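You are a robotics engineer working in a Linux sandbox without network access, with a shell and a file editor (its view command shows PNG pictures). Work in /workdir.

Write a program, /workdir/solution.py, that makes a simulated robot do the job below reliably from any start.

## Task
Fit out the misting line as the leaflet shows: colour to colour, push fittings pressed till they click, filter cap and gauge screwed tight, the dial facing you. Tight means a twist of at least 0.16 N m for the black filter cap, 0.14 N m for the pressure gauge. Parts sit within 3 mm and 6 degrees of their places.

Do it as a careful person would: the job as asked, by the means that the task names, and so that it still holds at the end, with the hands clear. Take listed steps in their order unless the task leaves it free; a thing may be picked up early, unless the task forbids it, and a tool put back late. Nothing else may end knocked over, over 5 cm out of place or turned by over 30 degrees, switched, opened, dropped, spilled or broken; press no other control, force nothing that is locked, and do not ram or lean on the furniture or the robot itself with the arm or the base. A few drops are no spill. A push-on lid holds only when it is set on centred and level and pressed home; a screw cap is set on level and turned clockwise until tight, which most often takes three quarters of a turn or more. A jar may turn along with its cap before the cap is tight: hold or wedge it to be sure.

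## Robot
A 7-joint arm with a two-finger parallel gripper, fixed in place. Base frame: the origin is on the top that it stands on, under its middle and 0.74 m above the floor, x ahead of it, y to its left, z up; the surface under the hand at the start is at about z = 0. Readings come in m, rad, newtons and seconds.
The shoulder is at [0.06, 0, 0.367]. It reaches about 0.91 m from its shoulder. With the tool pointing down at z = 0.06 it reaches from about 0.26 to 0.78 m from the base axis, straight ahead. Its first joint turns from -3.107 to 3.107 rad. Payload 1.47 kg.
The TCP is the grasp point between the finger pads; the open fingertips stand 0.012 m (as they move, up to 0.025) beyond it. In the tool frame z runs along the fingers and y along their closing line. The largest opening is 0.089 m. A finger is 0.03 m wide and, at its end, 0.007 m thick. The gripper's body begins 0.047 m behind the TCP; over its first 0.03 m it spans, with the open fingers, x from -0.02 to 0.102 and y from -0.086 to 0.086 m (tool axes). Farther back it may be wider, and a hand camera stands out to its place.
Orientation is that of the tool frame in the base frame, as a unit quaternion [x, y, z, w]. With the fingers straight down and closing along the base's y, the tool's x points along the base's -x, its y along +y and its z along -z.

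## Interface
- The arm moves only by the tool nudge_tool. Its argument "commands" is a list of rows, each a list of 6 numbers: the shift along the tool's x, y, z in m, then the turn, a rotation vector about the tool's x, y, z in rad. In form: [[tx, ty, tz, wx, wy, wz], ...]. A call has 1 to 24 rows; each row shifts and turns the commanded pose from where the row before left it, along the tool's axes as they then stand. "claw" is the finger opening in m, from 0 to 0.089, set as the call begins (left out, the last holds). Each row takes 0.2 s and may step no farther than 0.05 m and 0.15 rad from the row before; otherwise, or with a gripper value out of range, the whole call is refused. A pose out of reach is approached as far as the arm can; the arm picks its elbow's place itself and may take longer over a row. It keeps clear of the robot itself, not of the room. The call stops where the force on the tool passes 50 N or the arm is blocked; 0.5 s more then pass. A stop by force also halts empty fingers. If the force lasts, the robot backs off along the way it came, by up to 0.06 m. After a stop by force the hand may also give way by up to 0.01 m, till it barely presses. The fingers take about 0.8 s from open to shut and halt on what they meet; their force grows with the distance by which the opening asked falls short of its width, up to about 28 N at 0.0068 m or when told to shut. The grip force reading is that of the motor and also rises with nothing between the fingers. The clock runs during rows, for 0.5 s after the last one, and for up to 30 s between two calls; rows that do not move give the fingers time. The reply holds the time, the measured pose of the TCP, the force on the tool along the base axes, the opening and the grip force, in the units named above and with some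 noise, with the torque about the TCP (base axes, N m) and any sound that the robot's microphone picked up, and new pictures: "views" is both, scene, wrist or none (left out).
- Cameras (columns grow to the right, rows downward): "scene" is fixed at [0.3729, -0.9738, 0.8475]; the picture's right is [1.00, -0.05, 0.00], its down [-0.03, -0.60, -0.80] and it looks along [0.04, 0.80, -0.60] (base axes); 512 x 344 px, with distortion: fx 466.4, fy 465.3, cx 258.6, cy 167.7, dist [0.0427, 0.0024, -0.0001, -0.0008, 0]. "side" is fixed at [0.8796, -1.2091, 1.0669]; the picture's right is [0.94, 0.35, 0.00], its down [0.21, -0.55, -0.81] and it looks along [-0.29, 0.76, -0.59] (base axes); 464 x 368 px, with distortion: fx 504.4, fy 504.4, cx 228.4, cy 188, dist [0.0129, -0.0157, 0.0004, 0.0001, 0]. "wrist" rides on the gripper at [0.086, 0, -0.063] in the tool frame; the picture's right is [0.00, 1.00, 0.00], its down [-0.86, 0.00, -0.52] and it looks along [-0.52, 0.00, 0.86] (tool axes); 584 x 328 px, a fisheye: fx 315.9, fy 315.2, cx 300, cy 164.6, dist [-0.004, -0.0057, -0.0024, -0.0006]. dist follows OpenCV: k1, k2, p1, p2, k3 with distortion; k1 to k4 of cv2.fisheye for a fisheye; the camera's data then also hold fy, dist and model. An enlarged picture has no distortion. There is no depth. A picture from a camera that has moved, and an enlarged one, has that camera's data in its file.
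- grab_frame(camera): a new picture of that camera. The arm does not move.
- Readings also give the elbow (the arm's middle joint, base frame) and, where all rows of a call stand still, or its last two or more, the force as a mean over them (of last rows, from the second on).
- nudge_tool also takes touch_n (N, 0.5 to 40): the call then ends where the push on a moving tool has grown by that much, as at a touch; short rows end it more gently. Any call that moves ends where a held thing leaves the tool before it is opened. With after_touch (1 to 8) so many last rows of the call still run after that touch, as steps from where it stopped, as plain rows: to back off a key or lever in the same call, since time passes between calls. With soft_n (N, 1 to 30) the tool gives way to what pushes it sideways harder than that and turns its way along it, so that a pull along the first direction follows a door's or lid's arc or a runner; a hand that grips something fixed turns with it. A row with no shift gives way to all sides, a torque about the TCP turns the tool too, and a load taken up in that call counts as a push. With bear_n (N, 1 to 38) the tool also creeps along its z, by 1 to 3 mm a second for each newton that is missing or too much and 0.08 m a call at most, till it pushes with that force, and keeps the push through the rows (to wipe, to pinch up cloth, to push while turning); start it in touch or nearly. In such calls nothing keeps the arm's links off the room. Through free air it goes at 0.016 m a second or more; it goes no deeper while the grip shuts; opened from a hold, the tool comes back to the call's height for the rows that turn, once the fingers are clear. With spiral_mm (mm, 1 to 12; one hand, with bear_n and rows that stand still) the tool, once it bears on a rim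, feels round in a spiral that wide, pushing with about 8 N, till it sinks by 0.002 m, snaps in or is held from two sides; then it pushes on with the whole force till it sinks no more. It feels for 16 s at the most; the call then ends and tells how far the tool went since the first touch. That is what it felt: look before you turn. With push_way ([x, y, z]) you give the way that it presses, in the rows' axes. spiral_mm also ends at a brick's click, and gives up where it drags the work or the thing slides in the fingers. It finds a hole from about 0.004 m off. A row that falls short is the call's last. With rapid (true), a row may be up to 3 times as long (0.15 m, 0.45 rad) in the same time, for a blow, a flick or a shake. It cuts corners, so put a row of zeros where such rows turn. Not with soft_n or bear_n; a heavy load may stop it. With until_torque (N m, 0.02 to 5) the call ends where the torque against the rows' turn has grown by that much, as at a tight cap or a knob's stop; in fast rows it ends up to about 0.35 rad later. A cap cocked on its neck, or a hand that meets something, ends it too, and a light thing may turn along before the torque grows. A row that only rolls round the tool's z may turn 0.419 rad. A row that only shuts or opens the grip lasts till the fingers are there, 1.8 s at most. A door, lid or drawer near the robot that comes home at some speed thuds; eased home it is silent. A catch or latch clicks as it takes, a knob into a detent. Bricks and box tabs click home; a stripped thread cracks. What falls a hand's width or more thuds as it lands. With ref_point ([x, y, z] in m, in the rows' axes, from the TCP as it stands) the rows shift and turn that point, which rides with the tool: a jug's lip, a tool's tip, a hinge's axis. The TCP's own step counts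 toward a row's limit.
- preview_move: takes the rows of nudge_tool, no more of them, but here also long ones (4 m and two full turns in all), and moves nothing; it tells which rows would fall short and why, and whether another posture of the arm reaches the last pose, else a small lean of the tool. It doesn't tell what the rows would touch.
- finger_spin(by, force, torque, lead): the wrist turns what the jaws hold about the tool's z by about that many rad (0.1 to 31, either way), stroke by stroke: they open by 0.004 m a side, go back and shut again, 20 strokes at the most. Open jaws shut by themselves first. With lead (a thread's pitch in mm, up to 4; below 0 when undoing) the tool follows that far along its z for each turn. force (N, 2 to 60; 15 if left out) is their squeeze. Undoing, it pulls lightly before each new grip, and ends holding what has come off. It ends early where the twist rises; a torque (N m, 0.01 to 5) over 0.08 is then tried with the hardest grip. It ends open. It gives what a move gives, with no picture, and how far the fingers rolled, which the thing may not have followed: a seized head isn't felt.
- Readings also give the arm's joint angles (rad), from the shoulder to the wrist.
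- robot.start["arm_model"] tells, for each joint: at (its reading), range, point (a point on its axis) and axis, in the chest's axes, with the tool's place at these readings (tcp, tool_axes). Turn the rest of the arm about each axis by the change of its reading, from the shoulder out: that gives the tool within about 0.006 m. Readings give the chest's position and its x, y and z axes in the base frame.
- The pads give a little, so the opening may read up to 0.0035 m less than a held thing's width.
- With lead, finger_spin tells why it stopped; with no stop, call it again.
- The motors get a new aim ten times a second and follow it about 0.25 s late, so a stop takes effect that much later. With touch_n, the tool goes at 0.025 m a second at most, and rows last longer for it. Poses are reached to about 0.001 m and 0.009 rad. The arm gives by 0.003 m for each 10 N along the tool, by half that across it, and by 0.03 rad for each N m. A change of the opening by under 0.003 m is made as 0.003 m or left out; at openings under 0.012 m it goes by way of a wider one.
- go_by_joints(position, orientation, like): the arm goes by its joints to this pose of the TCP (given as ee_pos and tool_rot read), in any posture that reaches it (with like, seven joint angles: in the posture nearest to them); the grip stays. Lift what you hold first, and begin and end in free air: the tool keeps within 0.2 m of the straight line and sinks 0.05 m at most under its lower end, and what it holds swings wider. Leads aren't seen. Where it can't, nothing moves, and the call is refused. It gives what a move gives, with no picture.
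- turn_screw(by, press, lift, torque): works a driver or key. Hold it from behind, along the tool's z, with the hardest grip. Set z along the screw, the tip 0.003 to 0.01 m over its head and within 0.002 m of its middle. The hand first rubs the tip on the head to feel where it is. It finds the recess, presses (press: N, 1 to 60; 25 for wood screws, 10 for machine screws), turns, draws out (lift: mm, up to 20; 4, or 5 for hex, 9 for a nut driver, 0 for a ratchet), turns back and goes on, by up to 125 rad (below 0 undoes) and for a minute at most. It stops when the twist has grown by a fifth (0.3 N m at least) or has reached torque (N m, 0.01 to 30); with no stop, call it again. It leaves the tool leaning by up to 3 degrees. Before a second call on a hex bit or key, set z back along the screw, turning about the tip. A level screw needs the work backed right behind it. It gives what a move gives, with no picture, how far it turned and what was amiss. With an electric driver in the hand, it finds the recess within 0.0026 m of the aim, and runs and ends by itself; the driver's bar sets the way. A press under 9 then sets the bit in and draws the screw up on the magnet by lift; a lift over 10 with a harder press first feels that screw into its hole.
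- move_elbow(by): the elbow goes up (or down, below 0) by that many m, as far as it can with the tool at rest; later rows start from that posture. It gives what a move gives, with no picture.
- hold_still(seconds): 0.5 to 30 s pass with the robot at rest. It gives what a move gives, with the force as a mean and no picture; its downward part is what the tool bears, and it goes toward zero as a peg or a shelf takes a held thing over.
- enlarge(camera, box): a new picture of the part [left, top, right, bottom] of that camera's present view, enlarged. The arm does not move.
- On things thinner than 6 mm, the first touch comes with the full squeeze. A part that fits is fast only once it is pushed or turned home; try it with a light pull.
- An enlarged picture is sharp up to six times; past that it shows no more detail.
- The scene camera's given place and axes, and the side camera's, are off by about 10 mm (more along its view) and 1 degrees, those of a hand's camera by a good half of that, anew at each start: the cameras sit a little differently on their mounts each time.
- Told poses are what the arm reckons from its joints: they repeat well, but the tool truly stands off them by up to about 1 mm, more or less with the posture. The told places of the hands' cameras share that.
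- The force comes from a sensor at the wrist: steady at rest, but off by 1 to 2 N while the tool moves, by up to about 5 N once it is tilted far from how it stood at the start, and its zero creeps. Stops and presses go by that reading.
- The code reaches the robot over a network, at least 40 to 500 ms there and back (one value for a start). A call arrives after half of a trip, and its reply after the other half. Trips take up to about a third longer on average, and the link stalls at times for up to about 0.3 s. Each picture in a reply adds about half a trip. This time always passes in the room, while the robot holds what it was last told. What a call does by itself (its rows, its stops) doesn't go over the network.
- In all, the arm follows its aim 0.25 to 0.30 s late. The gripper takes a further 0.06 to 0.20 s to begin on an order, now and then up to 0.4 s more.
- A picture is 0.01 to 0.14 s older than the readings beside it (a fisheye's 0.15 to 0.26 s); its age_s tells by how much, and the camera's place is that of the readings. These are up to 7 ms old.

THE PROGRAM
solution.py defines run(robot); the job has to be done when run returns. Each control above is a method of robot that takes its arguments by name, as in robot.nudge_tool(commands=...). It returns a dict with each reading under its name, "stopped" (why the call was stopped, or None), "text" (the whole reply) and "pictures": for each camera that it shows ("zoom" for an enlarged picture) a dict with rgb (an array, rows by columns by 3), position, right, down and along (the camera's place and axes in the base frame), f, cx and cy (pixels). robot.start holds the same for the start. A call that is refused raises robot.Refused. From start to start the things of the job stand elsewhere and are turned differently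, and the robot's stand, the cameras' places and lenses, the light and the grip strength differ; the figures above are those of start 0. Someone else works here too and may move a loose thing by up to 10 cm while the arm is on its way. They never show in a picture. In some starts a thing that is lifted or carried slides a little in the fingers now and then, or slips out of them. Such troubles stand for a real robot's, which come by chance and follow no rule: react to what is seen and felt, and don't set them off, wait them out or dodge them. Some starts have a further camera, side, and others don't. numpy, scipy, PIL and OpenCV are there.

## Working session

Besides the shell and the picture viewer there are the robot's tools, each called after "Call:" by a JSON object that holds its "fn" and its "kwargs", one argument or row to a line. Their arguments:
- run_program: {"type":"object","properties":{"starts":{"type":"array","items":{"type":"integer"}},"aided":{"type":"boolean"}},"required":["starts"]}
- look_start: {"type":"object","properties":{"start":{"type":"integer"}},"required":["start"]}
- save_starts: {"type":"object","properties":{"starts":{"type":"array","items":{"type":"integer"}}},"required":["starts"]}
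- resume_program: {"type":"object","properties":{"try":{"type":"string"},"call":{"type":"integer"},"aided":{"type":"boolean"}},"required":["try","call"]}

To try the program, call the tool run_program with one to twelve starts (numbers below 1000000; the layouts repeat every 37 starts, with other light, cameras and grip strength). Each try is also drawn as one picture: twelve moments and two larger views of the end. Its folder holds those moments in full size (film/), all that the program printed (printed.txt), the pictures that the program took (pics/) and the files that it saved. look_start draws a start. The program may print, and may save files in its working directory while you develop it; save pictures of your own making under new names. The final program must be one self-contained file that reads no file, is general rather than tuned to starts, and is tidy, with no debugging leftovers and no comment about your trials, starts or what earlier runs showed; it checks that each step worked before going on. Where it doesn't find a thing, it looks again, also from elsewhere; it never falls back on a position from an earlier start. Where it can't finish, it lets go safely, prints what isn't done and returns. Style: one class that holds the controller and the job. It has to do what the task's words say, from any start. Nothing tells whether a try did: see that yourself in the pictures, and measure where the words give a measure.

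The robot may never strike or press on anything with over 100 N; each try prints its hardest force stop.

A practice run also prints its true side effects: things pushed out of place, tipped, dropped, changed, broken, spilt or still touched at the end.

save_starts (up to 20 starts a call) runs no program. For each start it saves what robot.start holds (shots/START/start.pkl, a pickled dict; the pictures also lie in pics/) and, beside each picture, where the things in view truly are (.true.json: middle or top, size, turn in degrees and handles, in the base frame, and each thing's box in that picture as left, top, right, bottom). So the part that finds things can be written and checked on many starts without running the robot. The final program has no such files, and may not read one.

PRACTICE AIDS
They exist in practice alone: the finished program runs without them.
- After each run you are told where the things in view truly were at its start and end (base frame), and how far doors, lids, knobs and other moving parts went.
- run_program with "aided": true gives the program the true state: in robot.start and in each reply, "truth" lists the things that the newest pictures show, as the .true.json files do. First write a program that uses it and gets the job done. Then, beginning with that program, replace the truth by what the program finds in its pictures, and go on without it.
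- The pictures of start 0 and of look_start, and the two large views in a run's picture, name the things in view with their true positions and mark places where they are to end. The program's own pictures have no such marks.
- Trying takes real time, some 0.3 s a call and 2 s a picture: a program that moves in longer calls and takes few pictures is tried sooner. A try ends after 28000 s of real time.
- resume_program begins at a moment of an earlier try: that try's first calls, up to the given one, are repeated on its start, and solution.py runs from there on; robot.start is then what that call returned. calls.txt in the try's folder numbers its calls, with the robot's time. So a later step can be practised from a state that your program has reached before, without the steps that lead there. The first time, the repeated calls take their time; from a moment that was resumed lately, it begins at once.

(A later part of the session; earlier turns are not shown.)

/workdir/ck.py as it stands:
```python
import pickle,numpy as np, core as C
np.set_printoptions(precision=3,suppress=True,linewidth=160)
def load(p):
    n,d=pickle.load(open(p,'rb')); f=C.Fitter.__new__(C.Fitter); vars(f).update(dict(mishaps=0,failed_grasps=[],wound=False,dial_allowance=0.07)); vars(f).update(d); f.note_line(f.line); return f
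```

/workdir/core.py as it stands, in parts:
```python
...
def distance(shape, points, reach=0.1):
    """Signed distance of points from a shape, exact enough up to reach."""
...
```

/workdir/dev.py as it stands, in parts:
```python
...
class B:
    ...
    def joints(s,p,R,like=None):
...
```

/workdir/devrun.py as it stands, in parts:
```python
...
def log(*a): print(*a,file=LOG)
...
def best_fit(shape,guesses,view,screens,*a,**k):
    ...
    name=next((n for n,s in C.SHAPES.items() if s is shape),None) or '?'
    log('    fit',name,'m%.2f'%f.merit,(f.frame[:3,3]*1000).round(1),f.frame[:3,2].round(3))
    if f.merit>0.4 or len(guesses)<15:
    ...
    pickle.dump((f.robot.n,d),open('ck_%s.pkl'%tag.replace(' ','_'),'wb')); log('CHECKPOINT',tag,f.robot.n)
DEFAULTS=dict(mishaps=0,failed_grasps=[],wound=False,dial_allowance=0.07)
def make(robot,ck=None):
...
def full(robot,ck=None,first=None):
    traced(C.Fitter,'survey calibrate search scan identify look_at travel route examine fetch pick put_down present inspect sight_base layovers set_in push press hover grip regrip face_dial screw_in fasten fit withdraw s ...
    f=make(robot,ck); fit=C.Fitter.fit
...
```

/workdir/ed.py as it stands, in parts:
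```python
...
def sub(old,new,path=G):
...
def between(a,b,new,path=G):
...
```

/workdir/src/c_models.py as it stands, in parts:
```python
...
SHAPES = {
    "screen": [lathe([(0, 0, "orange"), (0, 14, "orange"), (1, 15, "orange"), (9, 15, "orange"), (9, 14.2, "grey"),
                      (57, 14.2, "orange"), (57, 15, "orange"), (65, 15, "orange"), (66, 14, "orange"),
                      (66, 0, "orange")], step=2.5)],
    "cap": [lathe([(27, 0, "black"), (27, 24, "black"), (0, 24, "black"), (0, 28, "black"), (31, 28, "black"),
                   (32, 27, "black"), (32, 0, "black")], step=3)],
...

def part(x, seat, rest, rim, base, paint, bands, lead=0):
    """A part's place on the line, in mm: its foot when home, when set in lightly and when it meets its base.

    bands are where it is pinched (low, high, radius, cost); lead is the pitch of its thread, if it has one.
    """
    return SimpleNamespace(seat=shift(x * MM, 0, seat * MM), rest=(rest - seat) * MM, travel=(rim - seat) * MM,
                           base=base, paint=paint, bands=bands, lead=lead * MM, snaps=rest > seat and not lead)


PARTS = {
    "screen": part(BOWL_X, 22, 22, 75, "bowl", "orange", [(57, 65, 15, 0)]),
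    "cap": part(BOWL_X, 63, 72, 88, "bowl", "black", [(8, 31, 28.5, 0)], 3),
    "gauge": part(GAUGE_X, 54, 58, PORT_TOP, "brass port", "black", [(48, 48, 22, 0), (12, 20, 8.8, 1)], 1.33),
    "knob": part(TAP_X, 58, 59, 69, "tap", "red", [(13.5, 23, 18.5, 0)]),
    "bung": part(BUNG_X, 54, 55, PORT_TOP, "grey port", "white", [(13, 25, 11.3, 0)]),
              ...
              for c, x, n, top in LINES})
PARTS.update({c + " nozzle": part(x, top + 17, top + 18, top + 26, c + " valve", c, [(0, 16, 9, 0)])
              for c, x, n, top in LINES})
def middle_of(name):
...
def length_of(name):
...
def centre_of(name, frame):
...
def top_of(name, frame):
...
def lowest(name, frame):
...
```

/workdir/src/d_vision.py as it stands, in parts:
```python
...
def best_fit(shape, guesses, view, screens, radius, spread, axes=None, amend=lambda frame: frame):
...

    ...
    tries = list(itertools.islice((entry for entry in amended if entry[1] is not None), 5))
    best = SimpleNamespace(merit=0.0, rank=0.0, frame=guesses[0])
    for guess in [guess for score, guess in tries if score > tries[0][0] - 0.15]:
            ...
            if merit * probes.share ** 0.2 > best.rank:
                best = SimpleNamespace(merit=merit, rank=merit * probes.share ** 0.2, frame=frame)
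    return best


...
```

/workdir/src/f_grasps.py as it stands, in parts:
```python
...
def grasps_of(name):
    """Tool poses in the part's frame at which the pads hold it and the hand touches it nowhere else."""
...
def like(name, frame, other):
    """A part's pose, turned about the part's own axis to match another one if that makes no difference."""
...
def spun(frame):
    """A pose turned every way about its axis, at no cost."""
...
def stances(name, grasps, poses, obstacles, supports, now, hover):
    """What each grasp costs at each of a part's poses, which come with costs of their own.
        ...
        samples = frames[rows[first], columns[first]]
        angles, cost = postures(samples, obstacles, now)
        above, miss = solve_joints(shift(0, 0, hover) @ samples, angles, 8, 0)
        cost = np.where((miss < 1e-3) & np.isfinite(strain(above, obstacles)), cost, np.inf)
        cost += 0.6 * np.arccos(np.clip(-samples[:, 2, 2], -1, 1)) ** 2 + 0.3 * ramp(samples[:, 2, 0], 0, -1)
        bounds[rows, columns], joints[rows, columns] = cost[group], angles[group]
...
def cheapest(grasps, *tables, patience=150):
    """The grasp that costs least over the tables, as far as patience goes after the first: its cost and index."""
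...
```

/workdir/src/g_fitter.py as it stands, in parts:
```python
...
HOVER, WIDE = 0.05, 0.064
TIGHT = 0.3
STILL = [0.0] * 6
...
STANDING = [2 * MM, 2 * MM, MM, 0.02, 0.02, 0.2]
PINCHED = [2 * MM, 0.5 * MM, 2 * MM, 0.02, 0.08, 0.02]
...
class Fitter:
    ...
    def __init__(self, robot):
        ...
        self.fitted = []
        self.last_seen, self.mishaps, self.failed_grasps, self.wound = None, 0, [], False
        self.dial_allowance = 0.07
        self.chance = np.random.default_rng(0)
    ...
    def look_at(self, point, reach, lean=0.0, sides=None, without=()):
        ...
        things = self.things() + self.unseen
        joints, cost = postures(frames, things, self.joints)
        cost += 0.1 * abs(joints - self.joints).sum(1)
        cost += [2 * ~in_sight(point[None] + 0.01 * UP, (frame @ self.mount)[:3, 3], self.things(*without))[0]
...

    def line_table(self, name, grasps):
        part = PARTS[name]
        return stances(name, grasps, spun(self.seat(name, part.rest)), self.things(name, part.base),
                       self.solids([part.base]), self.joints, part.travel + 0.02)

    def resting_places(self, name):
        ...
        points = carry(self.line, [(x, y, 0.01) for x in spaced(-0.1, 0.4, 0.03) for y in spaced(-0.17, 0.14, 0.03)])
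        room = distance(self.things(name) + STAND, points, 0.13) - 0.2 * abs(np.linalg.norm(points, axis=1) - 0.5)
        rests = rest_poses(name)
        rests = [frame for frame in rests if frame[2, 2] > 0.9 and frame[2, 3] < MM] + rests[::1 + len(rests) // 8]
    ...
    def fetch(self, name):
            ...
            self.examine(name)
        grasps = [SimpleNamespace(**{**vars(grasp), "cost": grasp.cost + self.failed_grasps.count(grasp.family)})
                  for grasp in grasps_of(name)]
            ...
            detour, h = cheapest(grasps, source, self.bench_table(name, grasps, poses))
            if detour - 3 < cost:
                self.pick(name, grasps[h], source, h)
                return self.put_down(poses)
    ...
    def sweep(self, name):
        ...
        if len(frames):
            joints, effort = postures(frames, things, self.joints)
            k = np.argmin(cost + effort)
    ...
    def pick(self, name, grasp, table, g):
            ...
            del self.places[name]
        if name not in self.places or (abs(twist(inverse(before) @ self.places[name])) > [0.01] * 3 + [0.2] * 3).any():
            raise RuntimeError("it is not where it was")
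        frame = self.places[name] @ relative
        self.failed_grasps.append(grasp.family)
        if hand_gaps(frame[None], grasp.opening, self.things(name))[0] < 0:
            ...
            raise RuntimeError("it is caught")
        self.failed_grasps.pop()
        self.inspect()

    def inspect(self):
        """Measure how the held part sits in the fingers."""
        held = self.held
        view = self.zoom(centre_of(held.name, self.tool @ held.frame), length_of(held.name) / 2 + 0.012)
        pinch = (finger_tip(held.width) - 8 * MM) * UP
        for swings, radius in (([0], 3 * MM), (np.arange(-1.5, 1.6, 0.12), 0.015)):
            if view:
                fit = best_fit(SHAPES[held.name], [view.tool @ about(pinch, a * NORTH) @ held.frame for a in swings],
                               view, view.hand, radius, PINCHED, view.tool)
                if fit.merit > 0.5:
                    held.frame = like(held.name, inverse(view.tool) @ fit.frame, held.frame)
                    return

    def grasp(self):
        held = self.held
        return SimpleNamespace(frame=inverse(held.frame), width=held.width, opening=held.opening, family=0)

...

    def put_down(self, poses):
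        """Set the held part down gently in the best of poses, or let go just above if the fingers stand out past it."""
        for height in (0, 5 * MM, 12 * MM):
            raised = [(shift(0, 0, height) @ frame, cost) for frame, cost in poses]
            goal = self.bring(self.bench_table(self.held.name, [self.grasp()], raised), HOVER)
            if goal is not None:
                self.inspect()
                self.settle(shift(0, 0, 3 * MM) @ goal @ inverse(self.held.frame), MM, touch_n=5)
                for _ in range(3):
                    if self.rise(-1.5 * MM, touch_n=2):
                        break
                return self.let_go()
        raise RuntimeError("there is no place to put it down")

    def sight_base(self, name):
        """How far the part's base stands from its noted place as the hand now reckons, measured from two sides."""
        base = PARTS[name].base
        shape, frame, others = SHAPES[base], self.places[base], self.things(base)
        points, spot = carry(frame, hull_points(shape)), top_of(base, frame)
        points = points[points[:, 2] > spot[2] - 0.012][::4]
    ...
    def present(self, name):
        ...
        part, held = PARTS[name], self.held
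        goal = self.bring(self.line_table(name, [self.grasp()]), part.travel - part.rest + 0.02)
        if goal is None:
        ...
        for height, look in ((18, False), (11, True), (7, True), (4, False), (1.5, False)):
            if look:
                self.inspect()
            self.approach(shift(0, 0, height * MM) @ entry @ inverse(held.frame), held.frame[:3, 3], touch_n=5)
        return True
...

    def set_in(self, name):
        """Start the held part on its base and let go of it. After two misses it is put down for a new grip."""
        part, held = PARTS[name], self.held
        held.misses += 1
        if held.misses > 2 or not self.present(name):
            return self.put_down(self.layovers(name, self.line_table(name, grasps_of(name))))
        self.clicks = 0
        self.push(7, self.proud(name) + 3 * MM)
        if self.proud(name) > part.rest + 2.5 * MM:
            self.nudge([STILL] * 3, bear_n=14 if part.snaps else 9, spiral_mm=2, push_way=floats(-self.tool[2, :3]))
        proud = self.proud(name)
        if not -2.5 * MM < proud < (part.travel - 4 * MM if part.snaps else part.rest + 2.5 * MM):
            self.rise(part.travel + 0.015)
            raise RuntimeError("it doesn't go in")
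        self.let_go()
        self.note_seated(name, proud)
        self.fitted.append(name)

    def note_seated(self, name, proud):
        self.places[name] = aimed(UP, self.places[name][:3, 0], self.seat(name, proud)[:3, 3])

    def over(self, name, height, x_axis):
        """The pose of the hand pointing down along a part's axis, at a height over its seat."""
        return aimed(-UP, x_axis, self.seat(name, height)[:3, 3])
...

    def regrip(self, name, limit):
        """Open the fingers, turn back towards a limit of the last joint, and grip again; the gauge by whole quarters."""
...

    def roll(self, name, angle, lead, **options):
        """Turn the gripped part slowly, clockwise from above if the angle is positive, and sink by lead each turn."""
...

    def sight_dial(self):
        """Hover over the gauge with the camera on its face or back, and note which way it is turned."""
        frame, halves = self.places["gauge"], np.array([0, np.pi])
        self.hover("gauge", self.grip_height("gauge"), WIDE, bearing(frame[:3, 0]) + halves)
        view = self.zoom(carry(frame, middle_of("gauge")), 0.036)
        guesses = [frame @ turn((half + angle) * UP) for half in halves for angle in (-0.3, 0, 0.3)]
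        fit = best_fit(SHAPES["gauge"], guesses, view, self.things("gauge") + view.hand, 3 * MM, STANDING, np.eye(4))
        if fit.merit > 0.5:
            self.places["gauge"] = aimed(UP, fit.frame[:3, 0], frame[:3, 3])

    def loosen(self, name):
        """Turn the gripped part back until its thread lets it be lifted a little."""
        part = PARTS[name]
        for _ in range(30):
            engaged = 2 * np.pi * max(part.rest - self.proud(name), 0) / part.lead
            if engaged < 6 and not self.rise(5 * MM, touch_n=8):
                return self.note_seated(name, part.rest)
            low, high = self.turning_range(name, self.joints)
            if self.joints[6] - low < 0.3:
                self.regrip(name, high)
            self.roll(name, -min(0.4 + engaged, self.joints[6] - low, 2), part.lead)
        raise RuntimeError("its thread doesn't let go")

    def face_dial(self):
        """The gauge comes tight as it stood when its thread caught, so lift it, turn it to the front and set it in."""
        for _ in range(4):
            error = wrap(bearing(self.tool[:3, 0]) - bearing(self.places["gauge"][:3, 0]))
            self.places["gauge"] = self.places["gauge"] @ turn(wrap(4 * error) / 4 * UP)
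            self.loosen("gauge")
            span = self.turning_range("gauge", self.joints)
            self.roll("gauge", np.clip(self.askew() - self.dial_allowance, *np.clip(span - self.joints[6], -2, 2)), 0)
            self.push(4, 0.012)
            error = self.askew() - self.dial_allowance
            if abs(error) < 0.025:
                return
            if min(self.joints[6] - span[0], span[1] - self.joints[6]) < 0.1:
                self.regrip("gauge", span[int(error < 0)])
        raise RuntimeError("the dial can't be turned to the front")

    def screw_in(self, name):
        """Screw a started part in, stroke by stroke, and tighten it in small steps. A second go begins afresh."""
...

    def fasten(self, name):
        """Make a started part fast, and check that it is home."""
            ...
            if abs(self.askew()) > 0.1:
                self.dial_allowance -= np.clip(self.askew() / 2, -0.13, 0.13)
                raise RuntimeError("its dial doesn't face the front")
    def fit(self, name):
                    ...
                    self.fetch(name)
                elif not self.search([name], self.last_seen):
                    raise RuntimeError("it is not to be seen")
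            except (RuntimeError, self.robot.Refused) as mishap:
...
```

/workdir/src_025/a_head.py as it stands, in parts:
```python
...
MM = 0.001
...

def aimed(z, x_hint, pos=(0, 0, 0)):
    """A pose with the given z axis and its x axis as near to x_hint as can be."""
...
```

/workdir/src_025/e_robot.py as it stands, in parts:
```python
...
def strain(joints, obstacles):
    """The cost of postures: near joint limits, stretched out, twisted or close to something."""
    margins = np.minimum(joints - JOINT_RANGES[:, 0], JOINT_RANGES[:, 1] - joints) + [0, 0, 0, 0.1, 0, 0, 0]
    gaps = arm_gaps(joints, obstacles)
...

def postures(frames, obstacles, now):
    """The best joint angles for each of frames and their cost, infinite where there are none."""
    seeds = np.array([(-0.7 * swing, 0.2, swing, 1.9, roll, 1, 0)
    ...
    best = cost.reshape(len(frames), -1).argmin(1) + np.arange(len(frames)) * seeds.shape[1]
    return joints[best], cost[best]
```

```bash
cd /workdir && cp -r src src_026 && cat > e1.py <<'E'
from ed import *
D,R,F,M='src/d_vision.py','src/e_robot.py','src/f_grasps.py','src/c_models.py'
# support in fits
sub("best = SimpleNamespace(merit=0.0, rank=0.0, frame=guesses[0])","best = SimpleNamespace(merit=0.0, rank=0.0, support=0.0, frame=guesses[0])",D)
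sub("best = SimpleNamespace(merit=merit, rank=merit * probes.share ** 0.2, frame=frame)","best = SimpleNamespace(merit=merit, rank=merit * probes.share ** 0.2, support=support, frame=frame)",D)
# postures with hover
sub("[0, 0, 0, 0.1, 0, 0, 0]","[0, 0, 0, 0.04, 0, 0, 0]",R)
sub('''def postures(frames, obstacles, now):
    """The best joint angles for each of frames and their cost, infinite where there are none."""''',
'''def postures(frames, obstacles, now, hover=0.0):
    """The best joint angles for each of frames and their cost, infinite if none allow the tool to rise by hover."""''',R)
sub('''    return joints[best], cost[best]
''','''    above, miss = solve_joints(shift(0, 0, hover) @ frames, joints[best], 8, 0)
    return joints[best], np.where((miss < 1e-3) & np.isfinite(strain(above, obstacles)), cost[best], np.inf)
''',R)
sub('''        angles, cost = postures(samples, obstacles, now)
        above, miss = solve_joints(shift(0, 0, hover) @ samples, angles, 8, 0)
        cost = np.where((miss < 1e-3) & np.isfinite(strain(above, obstacles)), cost, np.inf)
''','''        angles, cost = postures(samples, obstacles, now, hover)
''',F)
sub("joints, effort = postures(frames, things, self.joints)","joints, effort = postures(frames, things, self.joints, HOVER)")
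sub('''        joints, cost = postures(frames, things, self.joints)
        gaps =''','''        joints, cost = postures(frames, things, self.joints, 0.04)
        gaps =''')
# models
sub('''def part(x, seat, rest, rim, base, paint, bands, lead=0):
    """A part's place on the line, in mm: its foot when home, when set in lightly and when it meets its base.

    bands are where it is pinched (low, high, radius, cost); lead is the pitch of its thread, if it has one.
    """
    return SimpleNamespace(seat=shift(x * MM, 0, seat * MM), rest=(rest - seat) * MM, travel=(rim - seat) * MM,
                           base=base, paint=paint, bands=bands, lead=lead * MM, snaps=rest > seat and not lead)
''','''def part(x, seat, rest, rim, base, paint, bands, lead=0, snaps=True):
    """A part's place on the line, in mm: its foot when home, when set in by hand and when it meets its base.

    bands are where it is pinched (low, high, radius, cost); lead is the pitch of its thread, if it has one.
    """
    return SimpleNamespace(seat=shift(x * MM, 0, seat * MM), rest=(rest - seat) * MM, travel=(rim - seat) * MM,
                           base=base, paint=paint, bands=bands, lead=lead * MM, snaps=snaps and not lead)
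''',M)
sub('[(57, 65, 15, 0)]),','[(57, 65, 15, 0)], snaps=False),',M)
sub("part(x, top + 17, top + 18, top + 26,","part(x, top + 17, top + 19, top + 26,",M)

# fitter
sub("self.last_seen, self.mishaps, self.failed_grasps, self.wound = None, 0, [], False\n        self.dial_allowance = 0.07","self.last_seen, self.mishaps, self.tried_grasps, self.wound = None, 0, [], False\n        self.dial_allowance = 0.0")
sub("self.last_seen, self.mishaps, self.failed_grasps, self.wound = None, 0, [], False\n        for","self.last_seen, self.mishaps, self.tried_grasps, self.wound = None, 0, [], False\n        for")
sub("self.failed_grasps.count(","self.tried_grasps.count(")
sub("self.failed_grasps.append(","self.tried_grasps.append(")
sub("        self.failed_grasps.pop()\n","")
sub('''    def line_table(self, name, grasps):
        part = PARTS[name]
        return stances(name, grasps, spun(self.seat(name, part.rest)), self.things(name, part.base),
''','''    def line_table(self, name, grasps, leeway=0.0):
        part = PARTS[name]
        return stances(name, grasps, spun(self.seat(name, part.rest + leeway)), self.things(name, part.base),
''')
sub('''        room = distance(self.things(name) + STAND, points, 0.13) - 0.2 * abs(np.linalg.norm(points, axis=1) - 0.5)
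''','''        room = distance(self.things(name) + STAND, points, 0.11) - 0.3 * abs(np.linalg.norm(points, axis=1) - 0.5)
        room += self.chance.uniform(0, 3 * MM * self.mishaps, len(points))
''')
sub('''            if detour - 3 < cost:
''','''            if g is None and h is None:
                detour, h = cheapest(grasps, source)
            if detour - 3 < cost:
''')
between("    def inspect(self):","    def grasp(self):",'''    def inspect(self):
        """Measure how the held part sits in the fingers. Returns whether it has shifted much."""
        held, fits = self.held, []
        view = self.zoom(centre_of(held.name, self.tool @ held.frame), length_of(held.name) / 2 + 0.012)
        pinch, before = (finger_tip(held.width) - 8 * MM) * UP, held.frame
        for swings, radius in (([0], 3 * MM), (np.arange(-1.5, 1.6, 0.12), 0.015)):
            if view and not any(fit.support > 0.65 for fit in fits):
                guesses = [view.tool @ about(pinch, swing * NORTH) @ before for swing in swings]
                fits.append(best_fit(SHAPES[held.name], guesses, view, view.hand + self.things(), radius, PINCHED,
                                     view.tool))
        fit = max(fits, key=lambda fit: fit.rank, default=None)
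        if fit and (fit.merit > 0.5 or fit.support > 0.6):
            held.frame = like(held.name, inverse(view.tool) @ fit.frame, before)
        return differ(before, held.frame, 4 * MM, 0.12)

''')
sub('''        if name not in self.places or (abs(twist(inverse(before) @ self.places[name])) > [0.01] * 3 + [0.2] * 3).any():
''','''        if name not in self.places or differ(before, self.places[name], 0.012, 0.25):
''')
sub('''def aimed(z, x_hint''','''def differ(first, second, length, angle):
    """Whether two poses lie more than a length or an angle apart."""
    step = twist(inverse(first) @ second)
    return np.linalg.norm(step[:3]) > length or np.linalg.norm(step[3:]) > angle


def aimed(z, x_hint''','src/a_head.py')
between("    def put_down(self, poses):","    def sight_base(",'''    def put_down(self, poses):
        """Set the held part down gently in the best of poses, or else let go of it just above the bench."""
        held = self.held
        anyhow = [aimed(-UP, heading(angle), poses[0][0][:3, 3]) @ held.frame for angle in spaced(0, 2 * np.pi, 0.6)]
        anyhow = [(shift(0, 0, -lowest(held.name, frame)) @ frame, 0) for frame in anyhow]
        for choice, height in ((poses, 0), (poses, 5), (poses, 12), (anyhow, 0), (anyhow, 10), (anyhow, 25)):
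            raised = [(shift(0, 0, height * MM) @ frame, cost) for frame, cost in choice]
            goal = self.bring(self.bench_table(held.name, [self.grasp()], raised), HOVER)
            if goal is not None:
                if self.inspect():
                    raise RuntimeError("it has shifted in the fingers")
                self.settle(shift(0, 0, 3 * MM) @ goal @ inverse(held.frame), MM, touch_n=5)
                for _ in range(3):
                    if self.rise(-1.5 * MM, touch_n=2):
                        break
                return self.let_go()
        raise RuntimeError("there is no place to put it down")

''')
sub("self.line_table(name, [self.grasp()]), part.travel - part.rest + 0.02)","self.line_table(name, [self.grasp()], 2.5 * MM), part.travel - part.rest + 0.018)")
sub('''            if look:
                self.inspect()
''','''            if look and self.inspect():
                raise RuntimeError("it has shifted in the fingers")
''')
between("    def set_in(self, name):","    def note_seated(",'''    def set_in(self, name):
        """Start the held part on its base and let go of it. After two misses it is put down for a new grip."""
        part, held = PARTS[name], self.held
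        if held.misses > 1 or not self.present(name):
            self.put_down(self.layovers(name, self.line_table(name, grasps_of(name))))
            raise RuntimeError("it needs a new grip")
        held.misses, self.clicks = held.misses + 1, 0
        deep = part.rest + 2.5 * MM
        self.push(7, self.proud(name) + 3 * MM)
        if self.proud(name) > (part.travel - 2.5 * MM if part.snaps else deep):
            self.nudge([STILL] * 3, bear_n=9, spiral_mm=2, push_way=floats(-self.tool[2, :3]))
        if part.snaps and self.proud(name) > deep:
            self.push(19, self.proud(name) - part.rest + MM)
            self.inspect()
        proud, upright = self.proud(name), (self.tool @ held.frame)[2, 2] > 0.985
        if not self.clicks and not (upright and -2.5 * MM < proud < (part.travel - 3.5 * MM if part.snaps else deep)):
            self.rise(part.travel + 0.015)
            raise RuntimeError("it doesn't go in")
        self.let_go()
        self.note_seated(name, proud)
        self.fitted.append(name)

''')
between("    def regrip(self, name, limit):","    def roll(",'''    def regrip(self, name, way):
        """Open the fingers, wind back and grip again, to turn clockwise (way 1) or the other way (way -1).

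        The gauge's rim is gripped only to bring its faces within reach.
        Returns the twist that is read with no load, and the angle of the last joint that ends the stroke.
        """
        first, last = self.turning_range(name, self.joints)[::way]
        if name == "gauge":
            faces = self.joints[6] + bearing(self.tool[:3, 0]) - bearing(self.places[name][:3, 1])
            lead = way * (faces - first) % np.pi
            if abs(last - first) - lead > 0.4 or lead < np.pi / 2:
                first += way * lead
            else:
                first += way * (lead - np.pi / 2)
                last = first + way * min(way * (last - first), np.pi - lead + 0.2)
        if way * (last - first) < 0.15:
            raise RuntimeError("the hand has no room to turn")
        angle = first - self.joints[6]
        count = int(abs(angle) / 0.4) + 1
        self.claw(WIDE)
        self.nudge([[0, 0, 0, 0, 0, angle / count]] * count + [STILL])
        return self.grip(name), last

''')
between("    def sight_dial(self):","    def fasten(",'''    def sight_dial(self):
        """Hover over the gauge with the camera on its face or back, and note which way it is turned."""
        for _ in range(3):
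            frame = self.places["gauge"]
            self.hover("gauge", self.grip_height("gauge"), WIDE, bearing(frame[:3, 0]) + np.array([0, np.pi]))
            view = self.zoom(carry(frame, middle_of("gauge")), 0.036)
            fit = best_fit(SHAPES["gauge"], [guess for guess, _ in spun(frame)], view,
                           self.things("gauge") + view.hand, 3 * MM, STANDING, np.eye(4))
            if fit.merit > 0.4:
                self.places["gauge"] = aimed(UP, fit.frame[:3, 0], frame[:3, 3])
            if abs(self.places["gauge"][:3, 0] @ frame[:3, 0]) > 0.9:
                return

    def loosen(self, name):
        """Grip a started part and turn it back, pulling lightly, until its thread lets it be lifted a little."""
        _, last = self.regrip(name, -1)
        for count in range(1, 50):
            if not self.rise(4 * MM, touch_n=6):
                return self.note_seated(name, PARTS[name].rest)
            if self.joints[6] - last < 0.1:
                _, last = self.regrip(name, -1)
            self.step(1.2 * UP)
            self.roll(name, -min(0.2 * count, self.joints[6] - last, 2), PARTS[name].lead, until_torque=0.2)
        raise RuntimeError("its thread doesn't let go")

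    def face_dial(self):
        """The gauge comes tight as it stood when its thread caught, so lift it, turn it to the front and set it in."""
        for _ in range(7):
            self.loosen("gauge")
            error = wrap(bearing(self.tool[:3, 0]) - bearing(self.places["gauge"][:3, 0]))
            self.places["gauge"] = self.places["gauge"] @ turn(wrap(4 * error) / 4 * UP)
            for _ in range(4):
                low, high = self.turning_range("gauge", self.joints) - self.joints[6]
                angle = self.askew() - self.dial_allowance
                if abs(angle) < 0.02 or (angle < 0 or angle > high + 0.1) and low > -0.05:
                    break
                self.roll("gauge", np.clip(angle - 2 * np.pi * (angle > high + 0.1), max(low, -2), 2), 0)
            self.push(7, 0.012)
            if abs(self.askew() - self.dial_allowance) < 0.03:
                return
        raise RuntimeError("the dial can't be turned to the front")

    def screw_in(self, name):
        """Screw a started part in, stroke by stroke, and tighten it in small steps. A second go begins afresh."""
        if name == "gauge":
            self.sight_dial()
        else:
            self.hover(name, self.grip_height(name), WIDE, spaced(0, 2 * np.pi, 0.53))
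        try:
            if name == "gauge":
                self.face_dial()
            elif self.wound:
                self.loosen(name)
                self.push(7, 0.012)
            self.wound = True
            (idle, last), torque, careful, snug = self.regrip(name, 1), 0, 0, 0
            while self.proud(name) > -3 * PARTS[name].lead:
                if last - self.joints[6] < 0.1 or self.short:
                    idle, last = self.regrip(name, 1)
                if careful > 0:
                    stopped = self.roll(name, 0.04 if torque < 0.2 else 0.015, PARTS[name].lead)
                else:
                    stopped = self.roll(name, min(last - self.joints[6], 2), PARTS[name].lead, until_torque=0.1)
                torque = self.wrench[5] - idle
                careful, snug = 4 if stopped or torque > 0.06 else careful - 1, snug + (torque > 0.2)
                if torque > TIGHT or snug > 25:
                    return
            raise RuntimeError("it doesn't come tight")
        finally:
            self.claw(WIDE)
            self.rise(0.04)

''')
sub("self.dial_allowance -= np.clip(self.askew() / 2, -0.13, 0.13)","self.dial_allowance -= self.askew() * (abs(self.askew()) < 0.25)")
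sub('''                elif not self.search([name], self.last_seen):
''','''                elif not self.search([name], self.last_seen) and not self.found_on_base(name):
''')
sub('''    def note_seated(self, name, proud):''','''    def found_on_base(self, name):
        """Look whether a lost part has ended up on its base, and note it if so."""
        seat = self.seat(name, PARTS[name].rest)
        if self.look_at(top_of(name, seat), 0.24, 0.6):
            view = self.zoom(centre_of(name, seat), length_of(name) / 2 + 0.015)
            fit = best_fit(SHAPES[name], [guess for guess, _ in spun(seat)], view, self.things() + view.hand, 6 * MM,
                           STANDING, np.eye(4))
            if fit.merit > 0.6:
                self.places[name] = fit.frame
                self.note_seated(name, self.proud(name))
                self.fitted.append(name)
        return name in self.fitted

    def note_seated(self, name, proud):''')
E
python3 e1.py && ./build.sh && sed -i "s/failed_grasps/tried_grasps/; s/dial_allowance=0.07/dial_allowance=0.0/" devrun.py ck.py && sed -i "s/'m%.2f'%f.merit,/'m%.2f s%.2f'%(f.merit,f.support),/" devrun.py && python3 -c "import core"; grep -n "def fasten" -A18 src/g_fitter.py
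```

```text
794:    def fasten(self, name):
795-        """Make a started part fast, and check that it is home."""
796-        part = PARTS[name]
797-        if part.lead:
798-            self.screw_in(name)
799-        self.press(name, 44 if part.snaps and not self.clicks else 6)
800-        if self.proud(name) > 2.2 * MM or (part.snaps and not self.clicks):
801-            raise RuntimeError("it isn't home")
802-        self.note_seated(name, 0)
803-        if name == "gauge":
804-            self.sight_dial()
805-            if abs(self.askew()) > 0.1:
806-                self.dial_allowance -= self.askew() * (abs(self.askew()) < 0.25)
807-                raise RuntimeError("its dial doesn't face the front")
808-
809-    def fit(self, name):
810-        """Take a part from wherever it is to its place, trying again after mishaps. Returns whether it is fast."""
811-        self.last_seen, self.mishaps, self.tried_grasps, self.wound = None, 0, [], False
812-        for _ in range(50):
```

```bash
cd /workdir && cat > solution.py <<'E'
import sys; sys.path.insert(0,'/workdir')
from devrun import *
def run(robot): full(robot)
E
sed -i "s/sight_dial loosen sweep'/sight_dial loosen sweep found_on_base'/" devrun.py
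cat > sm.py <<'E'
"""summary of a run: sm.py run [starts]"""
import sys,glob,re
for p in sorted(glob.glob('/workdir/runs/%s_start*/log.txt'%sys.argv[1].zfill(3))):
    s=p.split('start')[1].split('/')[0]
    if len(sys.argv)>2 and s not in sys.argv[2:]: continue
    out=[];last=None;cur=''
    for l in open(p):
        l=l.strip()
        if l.startswith('> fit '): cur=l[6:]; ev=[]; out.append((cur,ev))
        elif not out: continue
        elif l.startswith('! '):
            m=l.split(' ',2)[2]
            if m!=last: ev.append('!'+m[:28])
            last=m; continue
        elif re.match(r'> (pick|put_down|sweep|search|loosen|found_on_base)',l): ev.append(l.split()[1][:4])
        elif 'spiral_mm' in l: ev.append('spi')
        elif l.startswith('> push 19'): ev.append('p19')
        elif 'thud' in l: ev.append('THUD')
        elif 'crack' in l: ev.append('CRACK')
        elif l.startswith('RESULT') and 'False' in l: ev.append('FAILED')
        if l.startswith('>'): last=None
    print(s,'; '.join('%s: %s'%(c,' '.join(e)) for c,e in out if e!=['pick']))
E
```

```text
(no output)
```

Call:
{"fn": "run_program", "kwargs": {
  "starts": [8,7,34,20],
  "aided": true
}}

```text
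start 8: the program ran to its end; ended at 1654 s after 1182 calls; force stops 0; side effects: none; picture: runs/028_start8/film.png
truly, at the start (base frame, m): filter screen middle [0.363, 0.132, 0.033], turned -165.0 degrees; black filter cap middle [0.334, 0.213, 0.016], turned 57.0 degrees; pressure gauge middle [0.315, 0.019, 0.021], turned 101.0 degrees; red tap knob middle [0.137, 0.299, 0.013], turned -147.0 degrees; white bung middle [0.352, 0.355, 0.013], turned -111.0 degrees; blue riser middle [0.47, 0.129, 0.046], turned -47.0 degrees; yellow riser middle [0.504, 0.093, 0.056], turned -47.0 degrees; green riser middle [0.436, 0.166, 0.066], turned -47.0 degrees; blue check valve middle [0.669, -0.018, 0.013], turned -8.0 degrees; yellow check valve middle [0.575, -0.181, 0.013], turned 25.0 degrees; green check valve middle [0.367, -0.14, 0.013], turned -41.0 degrees; blue mist nozzle middle [0.686, -0.105, 0.009], turned 120.0 degrees; yellow mist nozzle middle [0.426, -0.198, 0.009], turned 164.0 degrees; green mist nozzle middle [0.573, -0.047, 0.009], turned -120.0 degrees; riser holder middle [0.497, 0.1, 0.011], turned -47.0 degrees
truly, at the end (base frame, m): filter screen middle [0.26, 0.139, 0.055], turned 105.0 degrees; black filter cap middle [0.26, 0.14, 0.079], turned 147.0 degrees; pressure gauge middle [0.352, 0.048, 0.089], turned -45.0 degrees; red tap knob middle [0.306, 0.094, 0.071], turned 107.0 degrees; white bung middle [0.511, -0.111, 0.068], turned -40.0 degrees; blue riser middle [0.398, 0.002, 0.09], turned -62.0 degrees; yellow riser middle [0.437, -0.037, 0.1], turned -61.0 degrees; green riser middle [0.476, -0.076, 0.11], turned -92.0 degrees; blue check valve middle [0.398, 0.002, 0.135], turned 41.0 degrees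; yellow check valve middle [0.437, -0.037, 0.155], turned 41.0 degrees; green check valve middle [0.476, -0.076, 0.175], turned -75.0 degrees; blue mist nozzle middle [0.398, 0.002, 0.16], turned 90.0 degrees; yellow mist nozzle middle [0.437, -0.037, 0.18], turned -136.0 degrees; green mist nozzle middle [0.476, -0.076, 0.2], turned -105.0 degrees; riser holder middle [0.497, 0.1, 0.011], turned -47.0 degrees; misting leaflet middle [0.628, 0.258, 0.133], turned -47.0 degrees
bung: the grip has failed
LEFT []
real 1863 robot 1702 calls 1178

start 7: the program ran to its end; ended at 1959 s after 1323 calls; force stops 0; side effects: none; picture: runs/028_start7/film.png
truly, at the start (base frame, m): filter screen middle [0.332, 0.22, 0.033], turned 171.0 degrees; black filter cap middle [0.067, 0.269, 0.016], turned -8.0 degrees; pressure gauge middle [0.231, 0.089, 0.017], turned -54.0 degrees; red tap knob middle [0.39, 0.275, 0.013], turned -59.0 degrees; white bung middle [0.344, 0.406, 0.013], turned 107.0 degrees; blue riser middle [0.462, 0.124, 0.046], turned -38.0 degrees; yellow riser middle [0.501, 0.093, 0.056], turned -38.0 degrees; green riser middle [0.423, 0.155, 0.066], turned -38.0 degrees; blue check valve middle [0.494, 0.212, 0.013], turned 116.0 degrees; yellow check valve middle [0.616, -0.238, 0.013], turned 137.0 degrees; green check valve middle [0.646, 0.043, 0.013], turned 133.0 degrees; blue mist nozzle middle [0.63, -0.015, 0.009], turned -47.0 degrees; yellow mist nozzle middle [0.38, -0.132, 0.009], turned -54.0 degrees; green mist nozzle middle [0.319, -0.006, 0.009], turned 70.0 degrees; riser holder middle [0.493, 0.099, 0.011], turned -38.0 degrees
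truly, at the end (base frame, m): filter screen middle [0.261, 0.14, 0.055], turned 40.0 degrees; black filter cap middle [0.26, 0.14, 0.079], turned -65.0 degrees; pressure gauge middle [0.352, 0.048, 0.089], turned -45.0 degrees; red tap knob middle [0.306, 0.094, 0.071], turned 98.0 degrees; white bung middle [0.511, -0.111, 0.067], turned 32.0 degrees; blue riser middle [0.398, 0.002, 0.09], turned -51.0 degrees; yellow riser middle [0.437, -0.037, 0.1], turned -53.0 degrees; green riser middle [0.476, -0.076, 0.11], turned -68.0 degrees; blue check valve middle [0.398, 0.002, 0.135], turned 47.0 degrees; yellow check valve middle [0.437, -0.037, 0.155], turned 30.0 degrees; green check valve middle [0.476, -0.076, 0.175], turned 36.0 degrees; blue mist nozzle middle [0.398, 0.002, 0.16], turned 103.0 degrees; yellow mist nozzle middle [0.437, -0.037, 0.18], turned -135.0 degrees; green mist nozzle middle [0.476, -0.076, 0.2], turned -47.0 degrees; riser holder middle [0.494, 0.099, 0.011], turned -38.0 degrees
knob: it has slipped out of the fingers
knob: it is not where it was
LEFT []
real 2158 robot 2001 calls 1320

start 34: the program ran to its end; ended at 2077 s after 1265 calls; force stops 0; side effects: none; picture: runs/028_start34/film.png
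truly, at the start (base frame, m): filter screen middle [0.664, 0.369, 0.033], turned -153.0 degrees; black filter cap middle [0.686, 0.24, 0.016], turned 30.0 degrees; pressure gauge middle [0.308, 0.122, 0.018], turned -101.0 degrees; red tap knob middle [0.575, 0.182, 0.013], turned -96.0 degrees; white bung middle [0.747, 0.133, 0.013], turned -145.0 degrees; blue riser middle [0.527, 0.045, 0.046], turned -139.0 degrees; yellow riser middle [0.489, 0.012, 0.056], turned -139.0 degrees; green riser middle [0.565, 0.077, 0.066], turned -139.0 degrees; blue check valve middle [0.268, -0.089, 0.013], turned -128.0 degrees; yellow check valve middle [0.414, 0.284, 0.013], turned -118.0 degrees; green check valve middle [0.186, -0.081, 0.013], turned 30.0 degrees; blue mist nozzle middle [0.235, 0.287, 0.009], turned -145.0 degrees; yellow mist nozzle middle [0.408, 0.064, 0.009], turned 108.0 degrees; green mist nozzle middle [0.363, -0.128, 0.009], turned -41.0 degrees; riser holder middle [0.497, 0.019, 0.011], turned -139.0 degrees; bung holder middle [0.6, 0.39, 0.01], turned -135.0 degrees
truly, at the end (base frame, m): filter screen middle [0.529, 0.269, 0.055], turned -153.0 degrees; black filter cap middle [0.529, 0.27, 0.079], turned 30.0 degrees; pressure gauge middle [0.437, 0.178, 0.089], turned 42.0 degrees; red tap knob middle [0.483, 0.224, 0.071], turned -94.0 degrees; white bung middle [0.278, 0.019, 0.068], turned -146.0 degrees; blue riser middle [0.391, 0.132, 0.09], turned -125.0 degrees; yellow riser middle [0.352, 0.093, 0.1], turned -64.0 degrees; green riser middle [0.313, 0.054, 0.11], turned -140.0 degrees; blue check valve middle [0.391, 0.132, 0.135], turned 120.0 degrees; yellow check valve middle [0.352, 0.093, 0.155], turned -44.0 degrees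; green check valve middle [0.313, 0.054, 0.175], turned 101.0 degrees; blue mist nozzle middle [0.391, 0.132, 0.16], turned 15.0 degrees; yellow mist nozzle middle [0.352, 0.093, 0.18], turned 133.0 degrees; green mist nozzle middle [0.313, 0.054, 0.2], turned -105.0 degrees; riser holder middle [0.497, 0.019, 0.011], turned -139.0 degrees; misting leaflet middle [0.621, -0.087, 0.133], turned -134.0 degrees
knob: it is not where it was
bung: it needs a new grip
LEFT []
real 2221 robot 2061 calls 1263

start 20: the program ran to its end; ended at 1633 s after 1183 calls; force stops 0; side effects: none; picture: runs/028_start20/film.png
truly, at the start (base frame, m): filter screen middle [0.145, -0.261, 0.033], turned 50.0 degrees; black filter cap middle [0.411, 0.091, 0.016], turned -167.0 degrees; pressure gauge middle [0.341, -0.233, 0.014], turned -148.0 degrees; red tap knob middle [0.366, 0.199, 0.013], turned -113.0 degrees; white bung middle [0.383, -0.05, 0.013], turned -14.0 degrees; blue riser middle [0.452, -0.198, 0.046], turned -86.0 degrees; yellow riser middle [0.456, -0.248, 0.056], turned -86.0 degrees; green riser middle [0.449, -0.148, 0.066], turned -86.0 degrees; blue check valve middle [0.29, -0.648, 0.013], turned 28.0 degrees; yellow check valve middle [0.093, -0.417, 0.013], turned -93.0 degrees; green check valve middle [0.377, -0.59, 0.013], turned 34.0 degrees; blue mist nozzle middle [0.06, -0.317, 0.009], turned -125.0 degrees; yellow mist nozzle middle [0.441, -0.44, 0.009], turned -42.0 degrees; green mist nozzle middle [0.11, -0.494, 0.009], turned 16.0 degrees; misting leaflet middle [0.623, -0.169, 0.133], turned -91.0 degrees; riser holder middle [0.455, -0.238, 0.011], turned -86.0 degrees
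truly, at the end (base frame, m): filter screen middle [0.282, -0.035, 0.055], turned 110.0 degrees; black filter cap middle [0.283, -0.035, 0.079], turned 43.0 degrees; pressure gauge middle [0.283, -0.165, 0.089], turned -90.0 degrees; red tap knob middle [0.283, -0.1, 0.071], turned 82.0 degrees; white bung middle [0.283, -0.39, 0.067], turned -44.0 degrees; blue riser middle [0.283, -0.23, 0.09], turned -97.0 degrees; yellow riser middle [0.283, -0.285, 0.1], turned -114.0 degrees; green riser middle [0.283, -0.34, 0.11], turned -132.0 degrees; blue check valve middle [0.283, -0.23, 0.135], turned 30.0 degrees; yellow check valve middle [0.283, -0.285, 0.155], turned 0.0 degrees; green check valve middle [0.283, -0.34, 0.175], turned -60.0 degrees; blue mist nozzle middle [0.283, -0.23, 0.16], turned 45.0 degrees; yellow mist nozzle middle [0.283, -0.285, 0.18], turned -180.0 degrees; green mist nozzle middle [0.283, -0.34, 0.2], turned -100.0 degrees; riser holder middle [0.456, -0.238, 0.011], turned -86.0 degrees
green nozzle: it doesn't go in
LEFT []
real 1808 robot 1703 calls 1181
```

View /workdir/runs/028_start34/film.png

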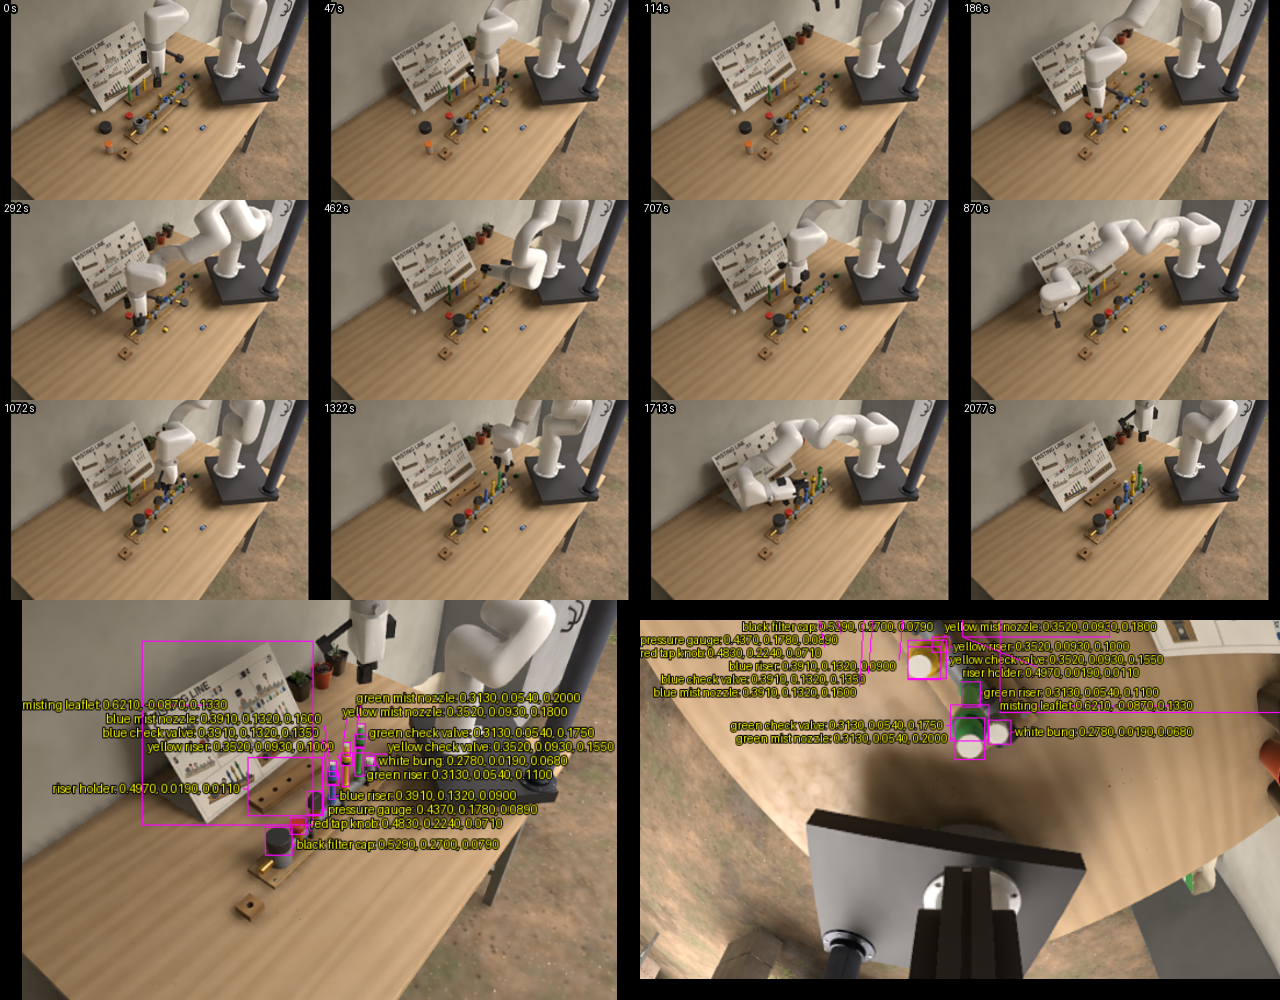

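```bash
cd /workdir; python3 sm.py 28; for s in 34 8 7 20; do grep -A6 -E '^> sight_dial' runs/028_start$s/log.txt | grep -c xx; awk '/^> sight_dial/{p=1} p&&/fit gauge m/{print; p=0}' runs/028_start$s/log.txt; done; ls runs/028_start34/fit_0[23]*gauge*
```

```text
20 gauge: pick loos; bung: pick spi p19; yellow valve: pick p19; green valve: pick p19; blue nozzle: pick spi p19; yellow nozzle: pick spi p19; green nozzle: pick spi p19 !it doesn't go in p19
34 gauge: pick loos; knob: pick !it is not where it was pick; bung: pick put_ !it needs a new grip pick p19; green valve: pick put_ pick spi; blue nozzle: pick spi p19; yellow nozzle: pick put_ pick p19; green nozzle: pick p19
7 gauge: pick put_ pick loos; knob: pick !it has slipped out of the fi sear pick put_ pick !it is not where it was pick; bung: pick p19; blue nozzle: pick p19; yellow nozzle: pick p19; green nozzle: pick put_ pick p19
8 gauge: pick put_ pick loos; bung: pick !the grip has failed sear pick spi p19; blue valve: pick spi; blue nozzle: pick p19; yellow nozzle: pick spi p19; green nozzle: pick spi p19
0
    fit gauge m0.68 s0.82 [437.2 178.5  59.4] [0.001 0.007 1.   ]
    fit gauge m0.68 s0.82 [437.1 178.7  55.2] [0.001 0.006 1.   ]
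0
    fit gauge m0.71 s0.76 [351.7  47.5  57.6] [-0.003  0.002  1.   ]
    fit gauge m0.63 s0.77 [352.   47.3  53.6] [-0.001 -0.     1.   ]
0
    fit gauge m0.69 s0.70 [351.3  48.9  58.5] [ 0.002 -0.011  1.   ]
    fit gauge m0.62 s0.71 [350.9  48.1  54.3] [ 0.    -0.005  1.   ]
0
    fit gauge m0.53 s0.68 [ 282.2 -165.2   58.1] [0.002 0.003 1.   ]
    fit gauge m0.71 s0.65 [ 281.9 -165.3   53.9] [0.01  0.002 1.   ]
runs/028_start34/fit_0228_082_gauge.jpg
runs/028_start34/fit_0228_083_gauge.jpg
runs/028_start34/fit_0234_084_gauge.jpg
runs/028_start34/fit_0234_085_gauge.jpg
runs/028_start34/fit_0241_086_gauge.jpg
runs/028_start34/fit_0248_087_gauge.jpg
runs/028_start34/fit_0259_090_gauge.jpg
runs/028_start34/fit_0261_091_gauge.jpg
runs/028_start34/fit_0281_092_gauge.jpg
runs/028_start34/fit_0393_093_gauge.jpg
```

```bash
cd /workdir && R=runs/028_start34; python3 mont.py -o v/a.png -c 4 -s 0.7 $R/fit_0228_08*gauge.jpg $R/fit_0234_085* $R/fit_0241* $R/fit_0248* $R/fit_0261* $R/fit_0281* $R/fit_0393*; python3 lv.py 28 34 '> fit gauge' 130 | grep -E 'fit gauge|^>' | head -40
```

```text
> fit gauge
> fetch gauge
> examine gauge
> look_at 0.24 0.45
fit gauge m0.80 s0.68 [341.4 116.8 26. ] [-0.95 0.12 -0.25]
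fit gauge m0.92 s0.89 [340.8 117.7 28.3] [-0.95 0.11 -0.26]
> look_at 0.24 0.45
fit gauge m0.81 s0.85 [340.8 117.9 27.9] [-0.95 0.12 -0.25]
fit gauge m0.82 s0.86 [340.8 117.9 28.1] [-0.95 0.12 -0.25]
> pick gauge
fit gauge m0.82 s0.87 [341.3 118.8 28.2] [-0.95 0.12 -0.25]
fit gauge m0.76 s0.77 [340.7 119.4 58.6] [-0.95 0.12 -0.26]
> set_in gauge
> present gauge
> sight_base gauge
fit gauge m0.70 s0.76 [435. 178.9 83.7] [-0.00 -0.00 1.  ]
fit gauge m0.69 s0.75 [436.4 179.8 77.9] [-0.00 -0.00 1.  ]
> push 7 0.01
> fasten gauge
> screw_in gauge
> sight_dial
> hover gauge 0.06 0.06
fit gauge m0.68 s0.82 [437.2 178.5 59.4] [0.00 0.00 1.  ]
> face_dial
> loosen gauge
> regrip gauge -1
> grip gauge
> push 7 0.01
> regrip gauge 1
> grip gauge
> regrip gauge 1
> grip gauge
> regrip gauge 1
```

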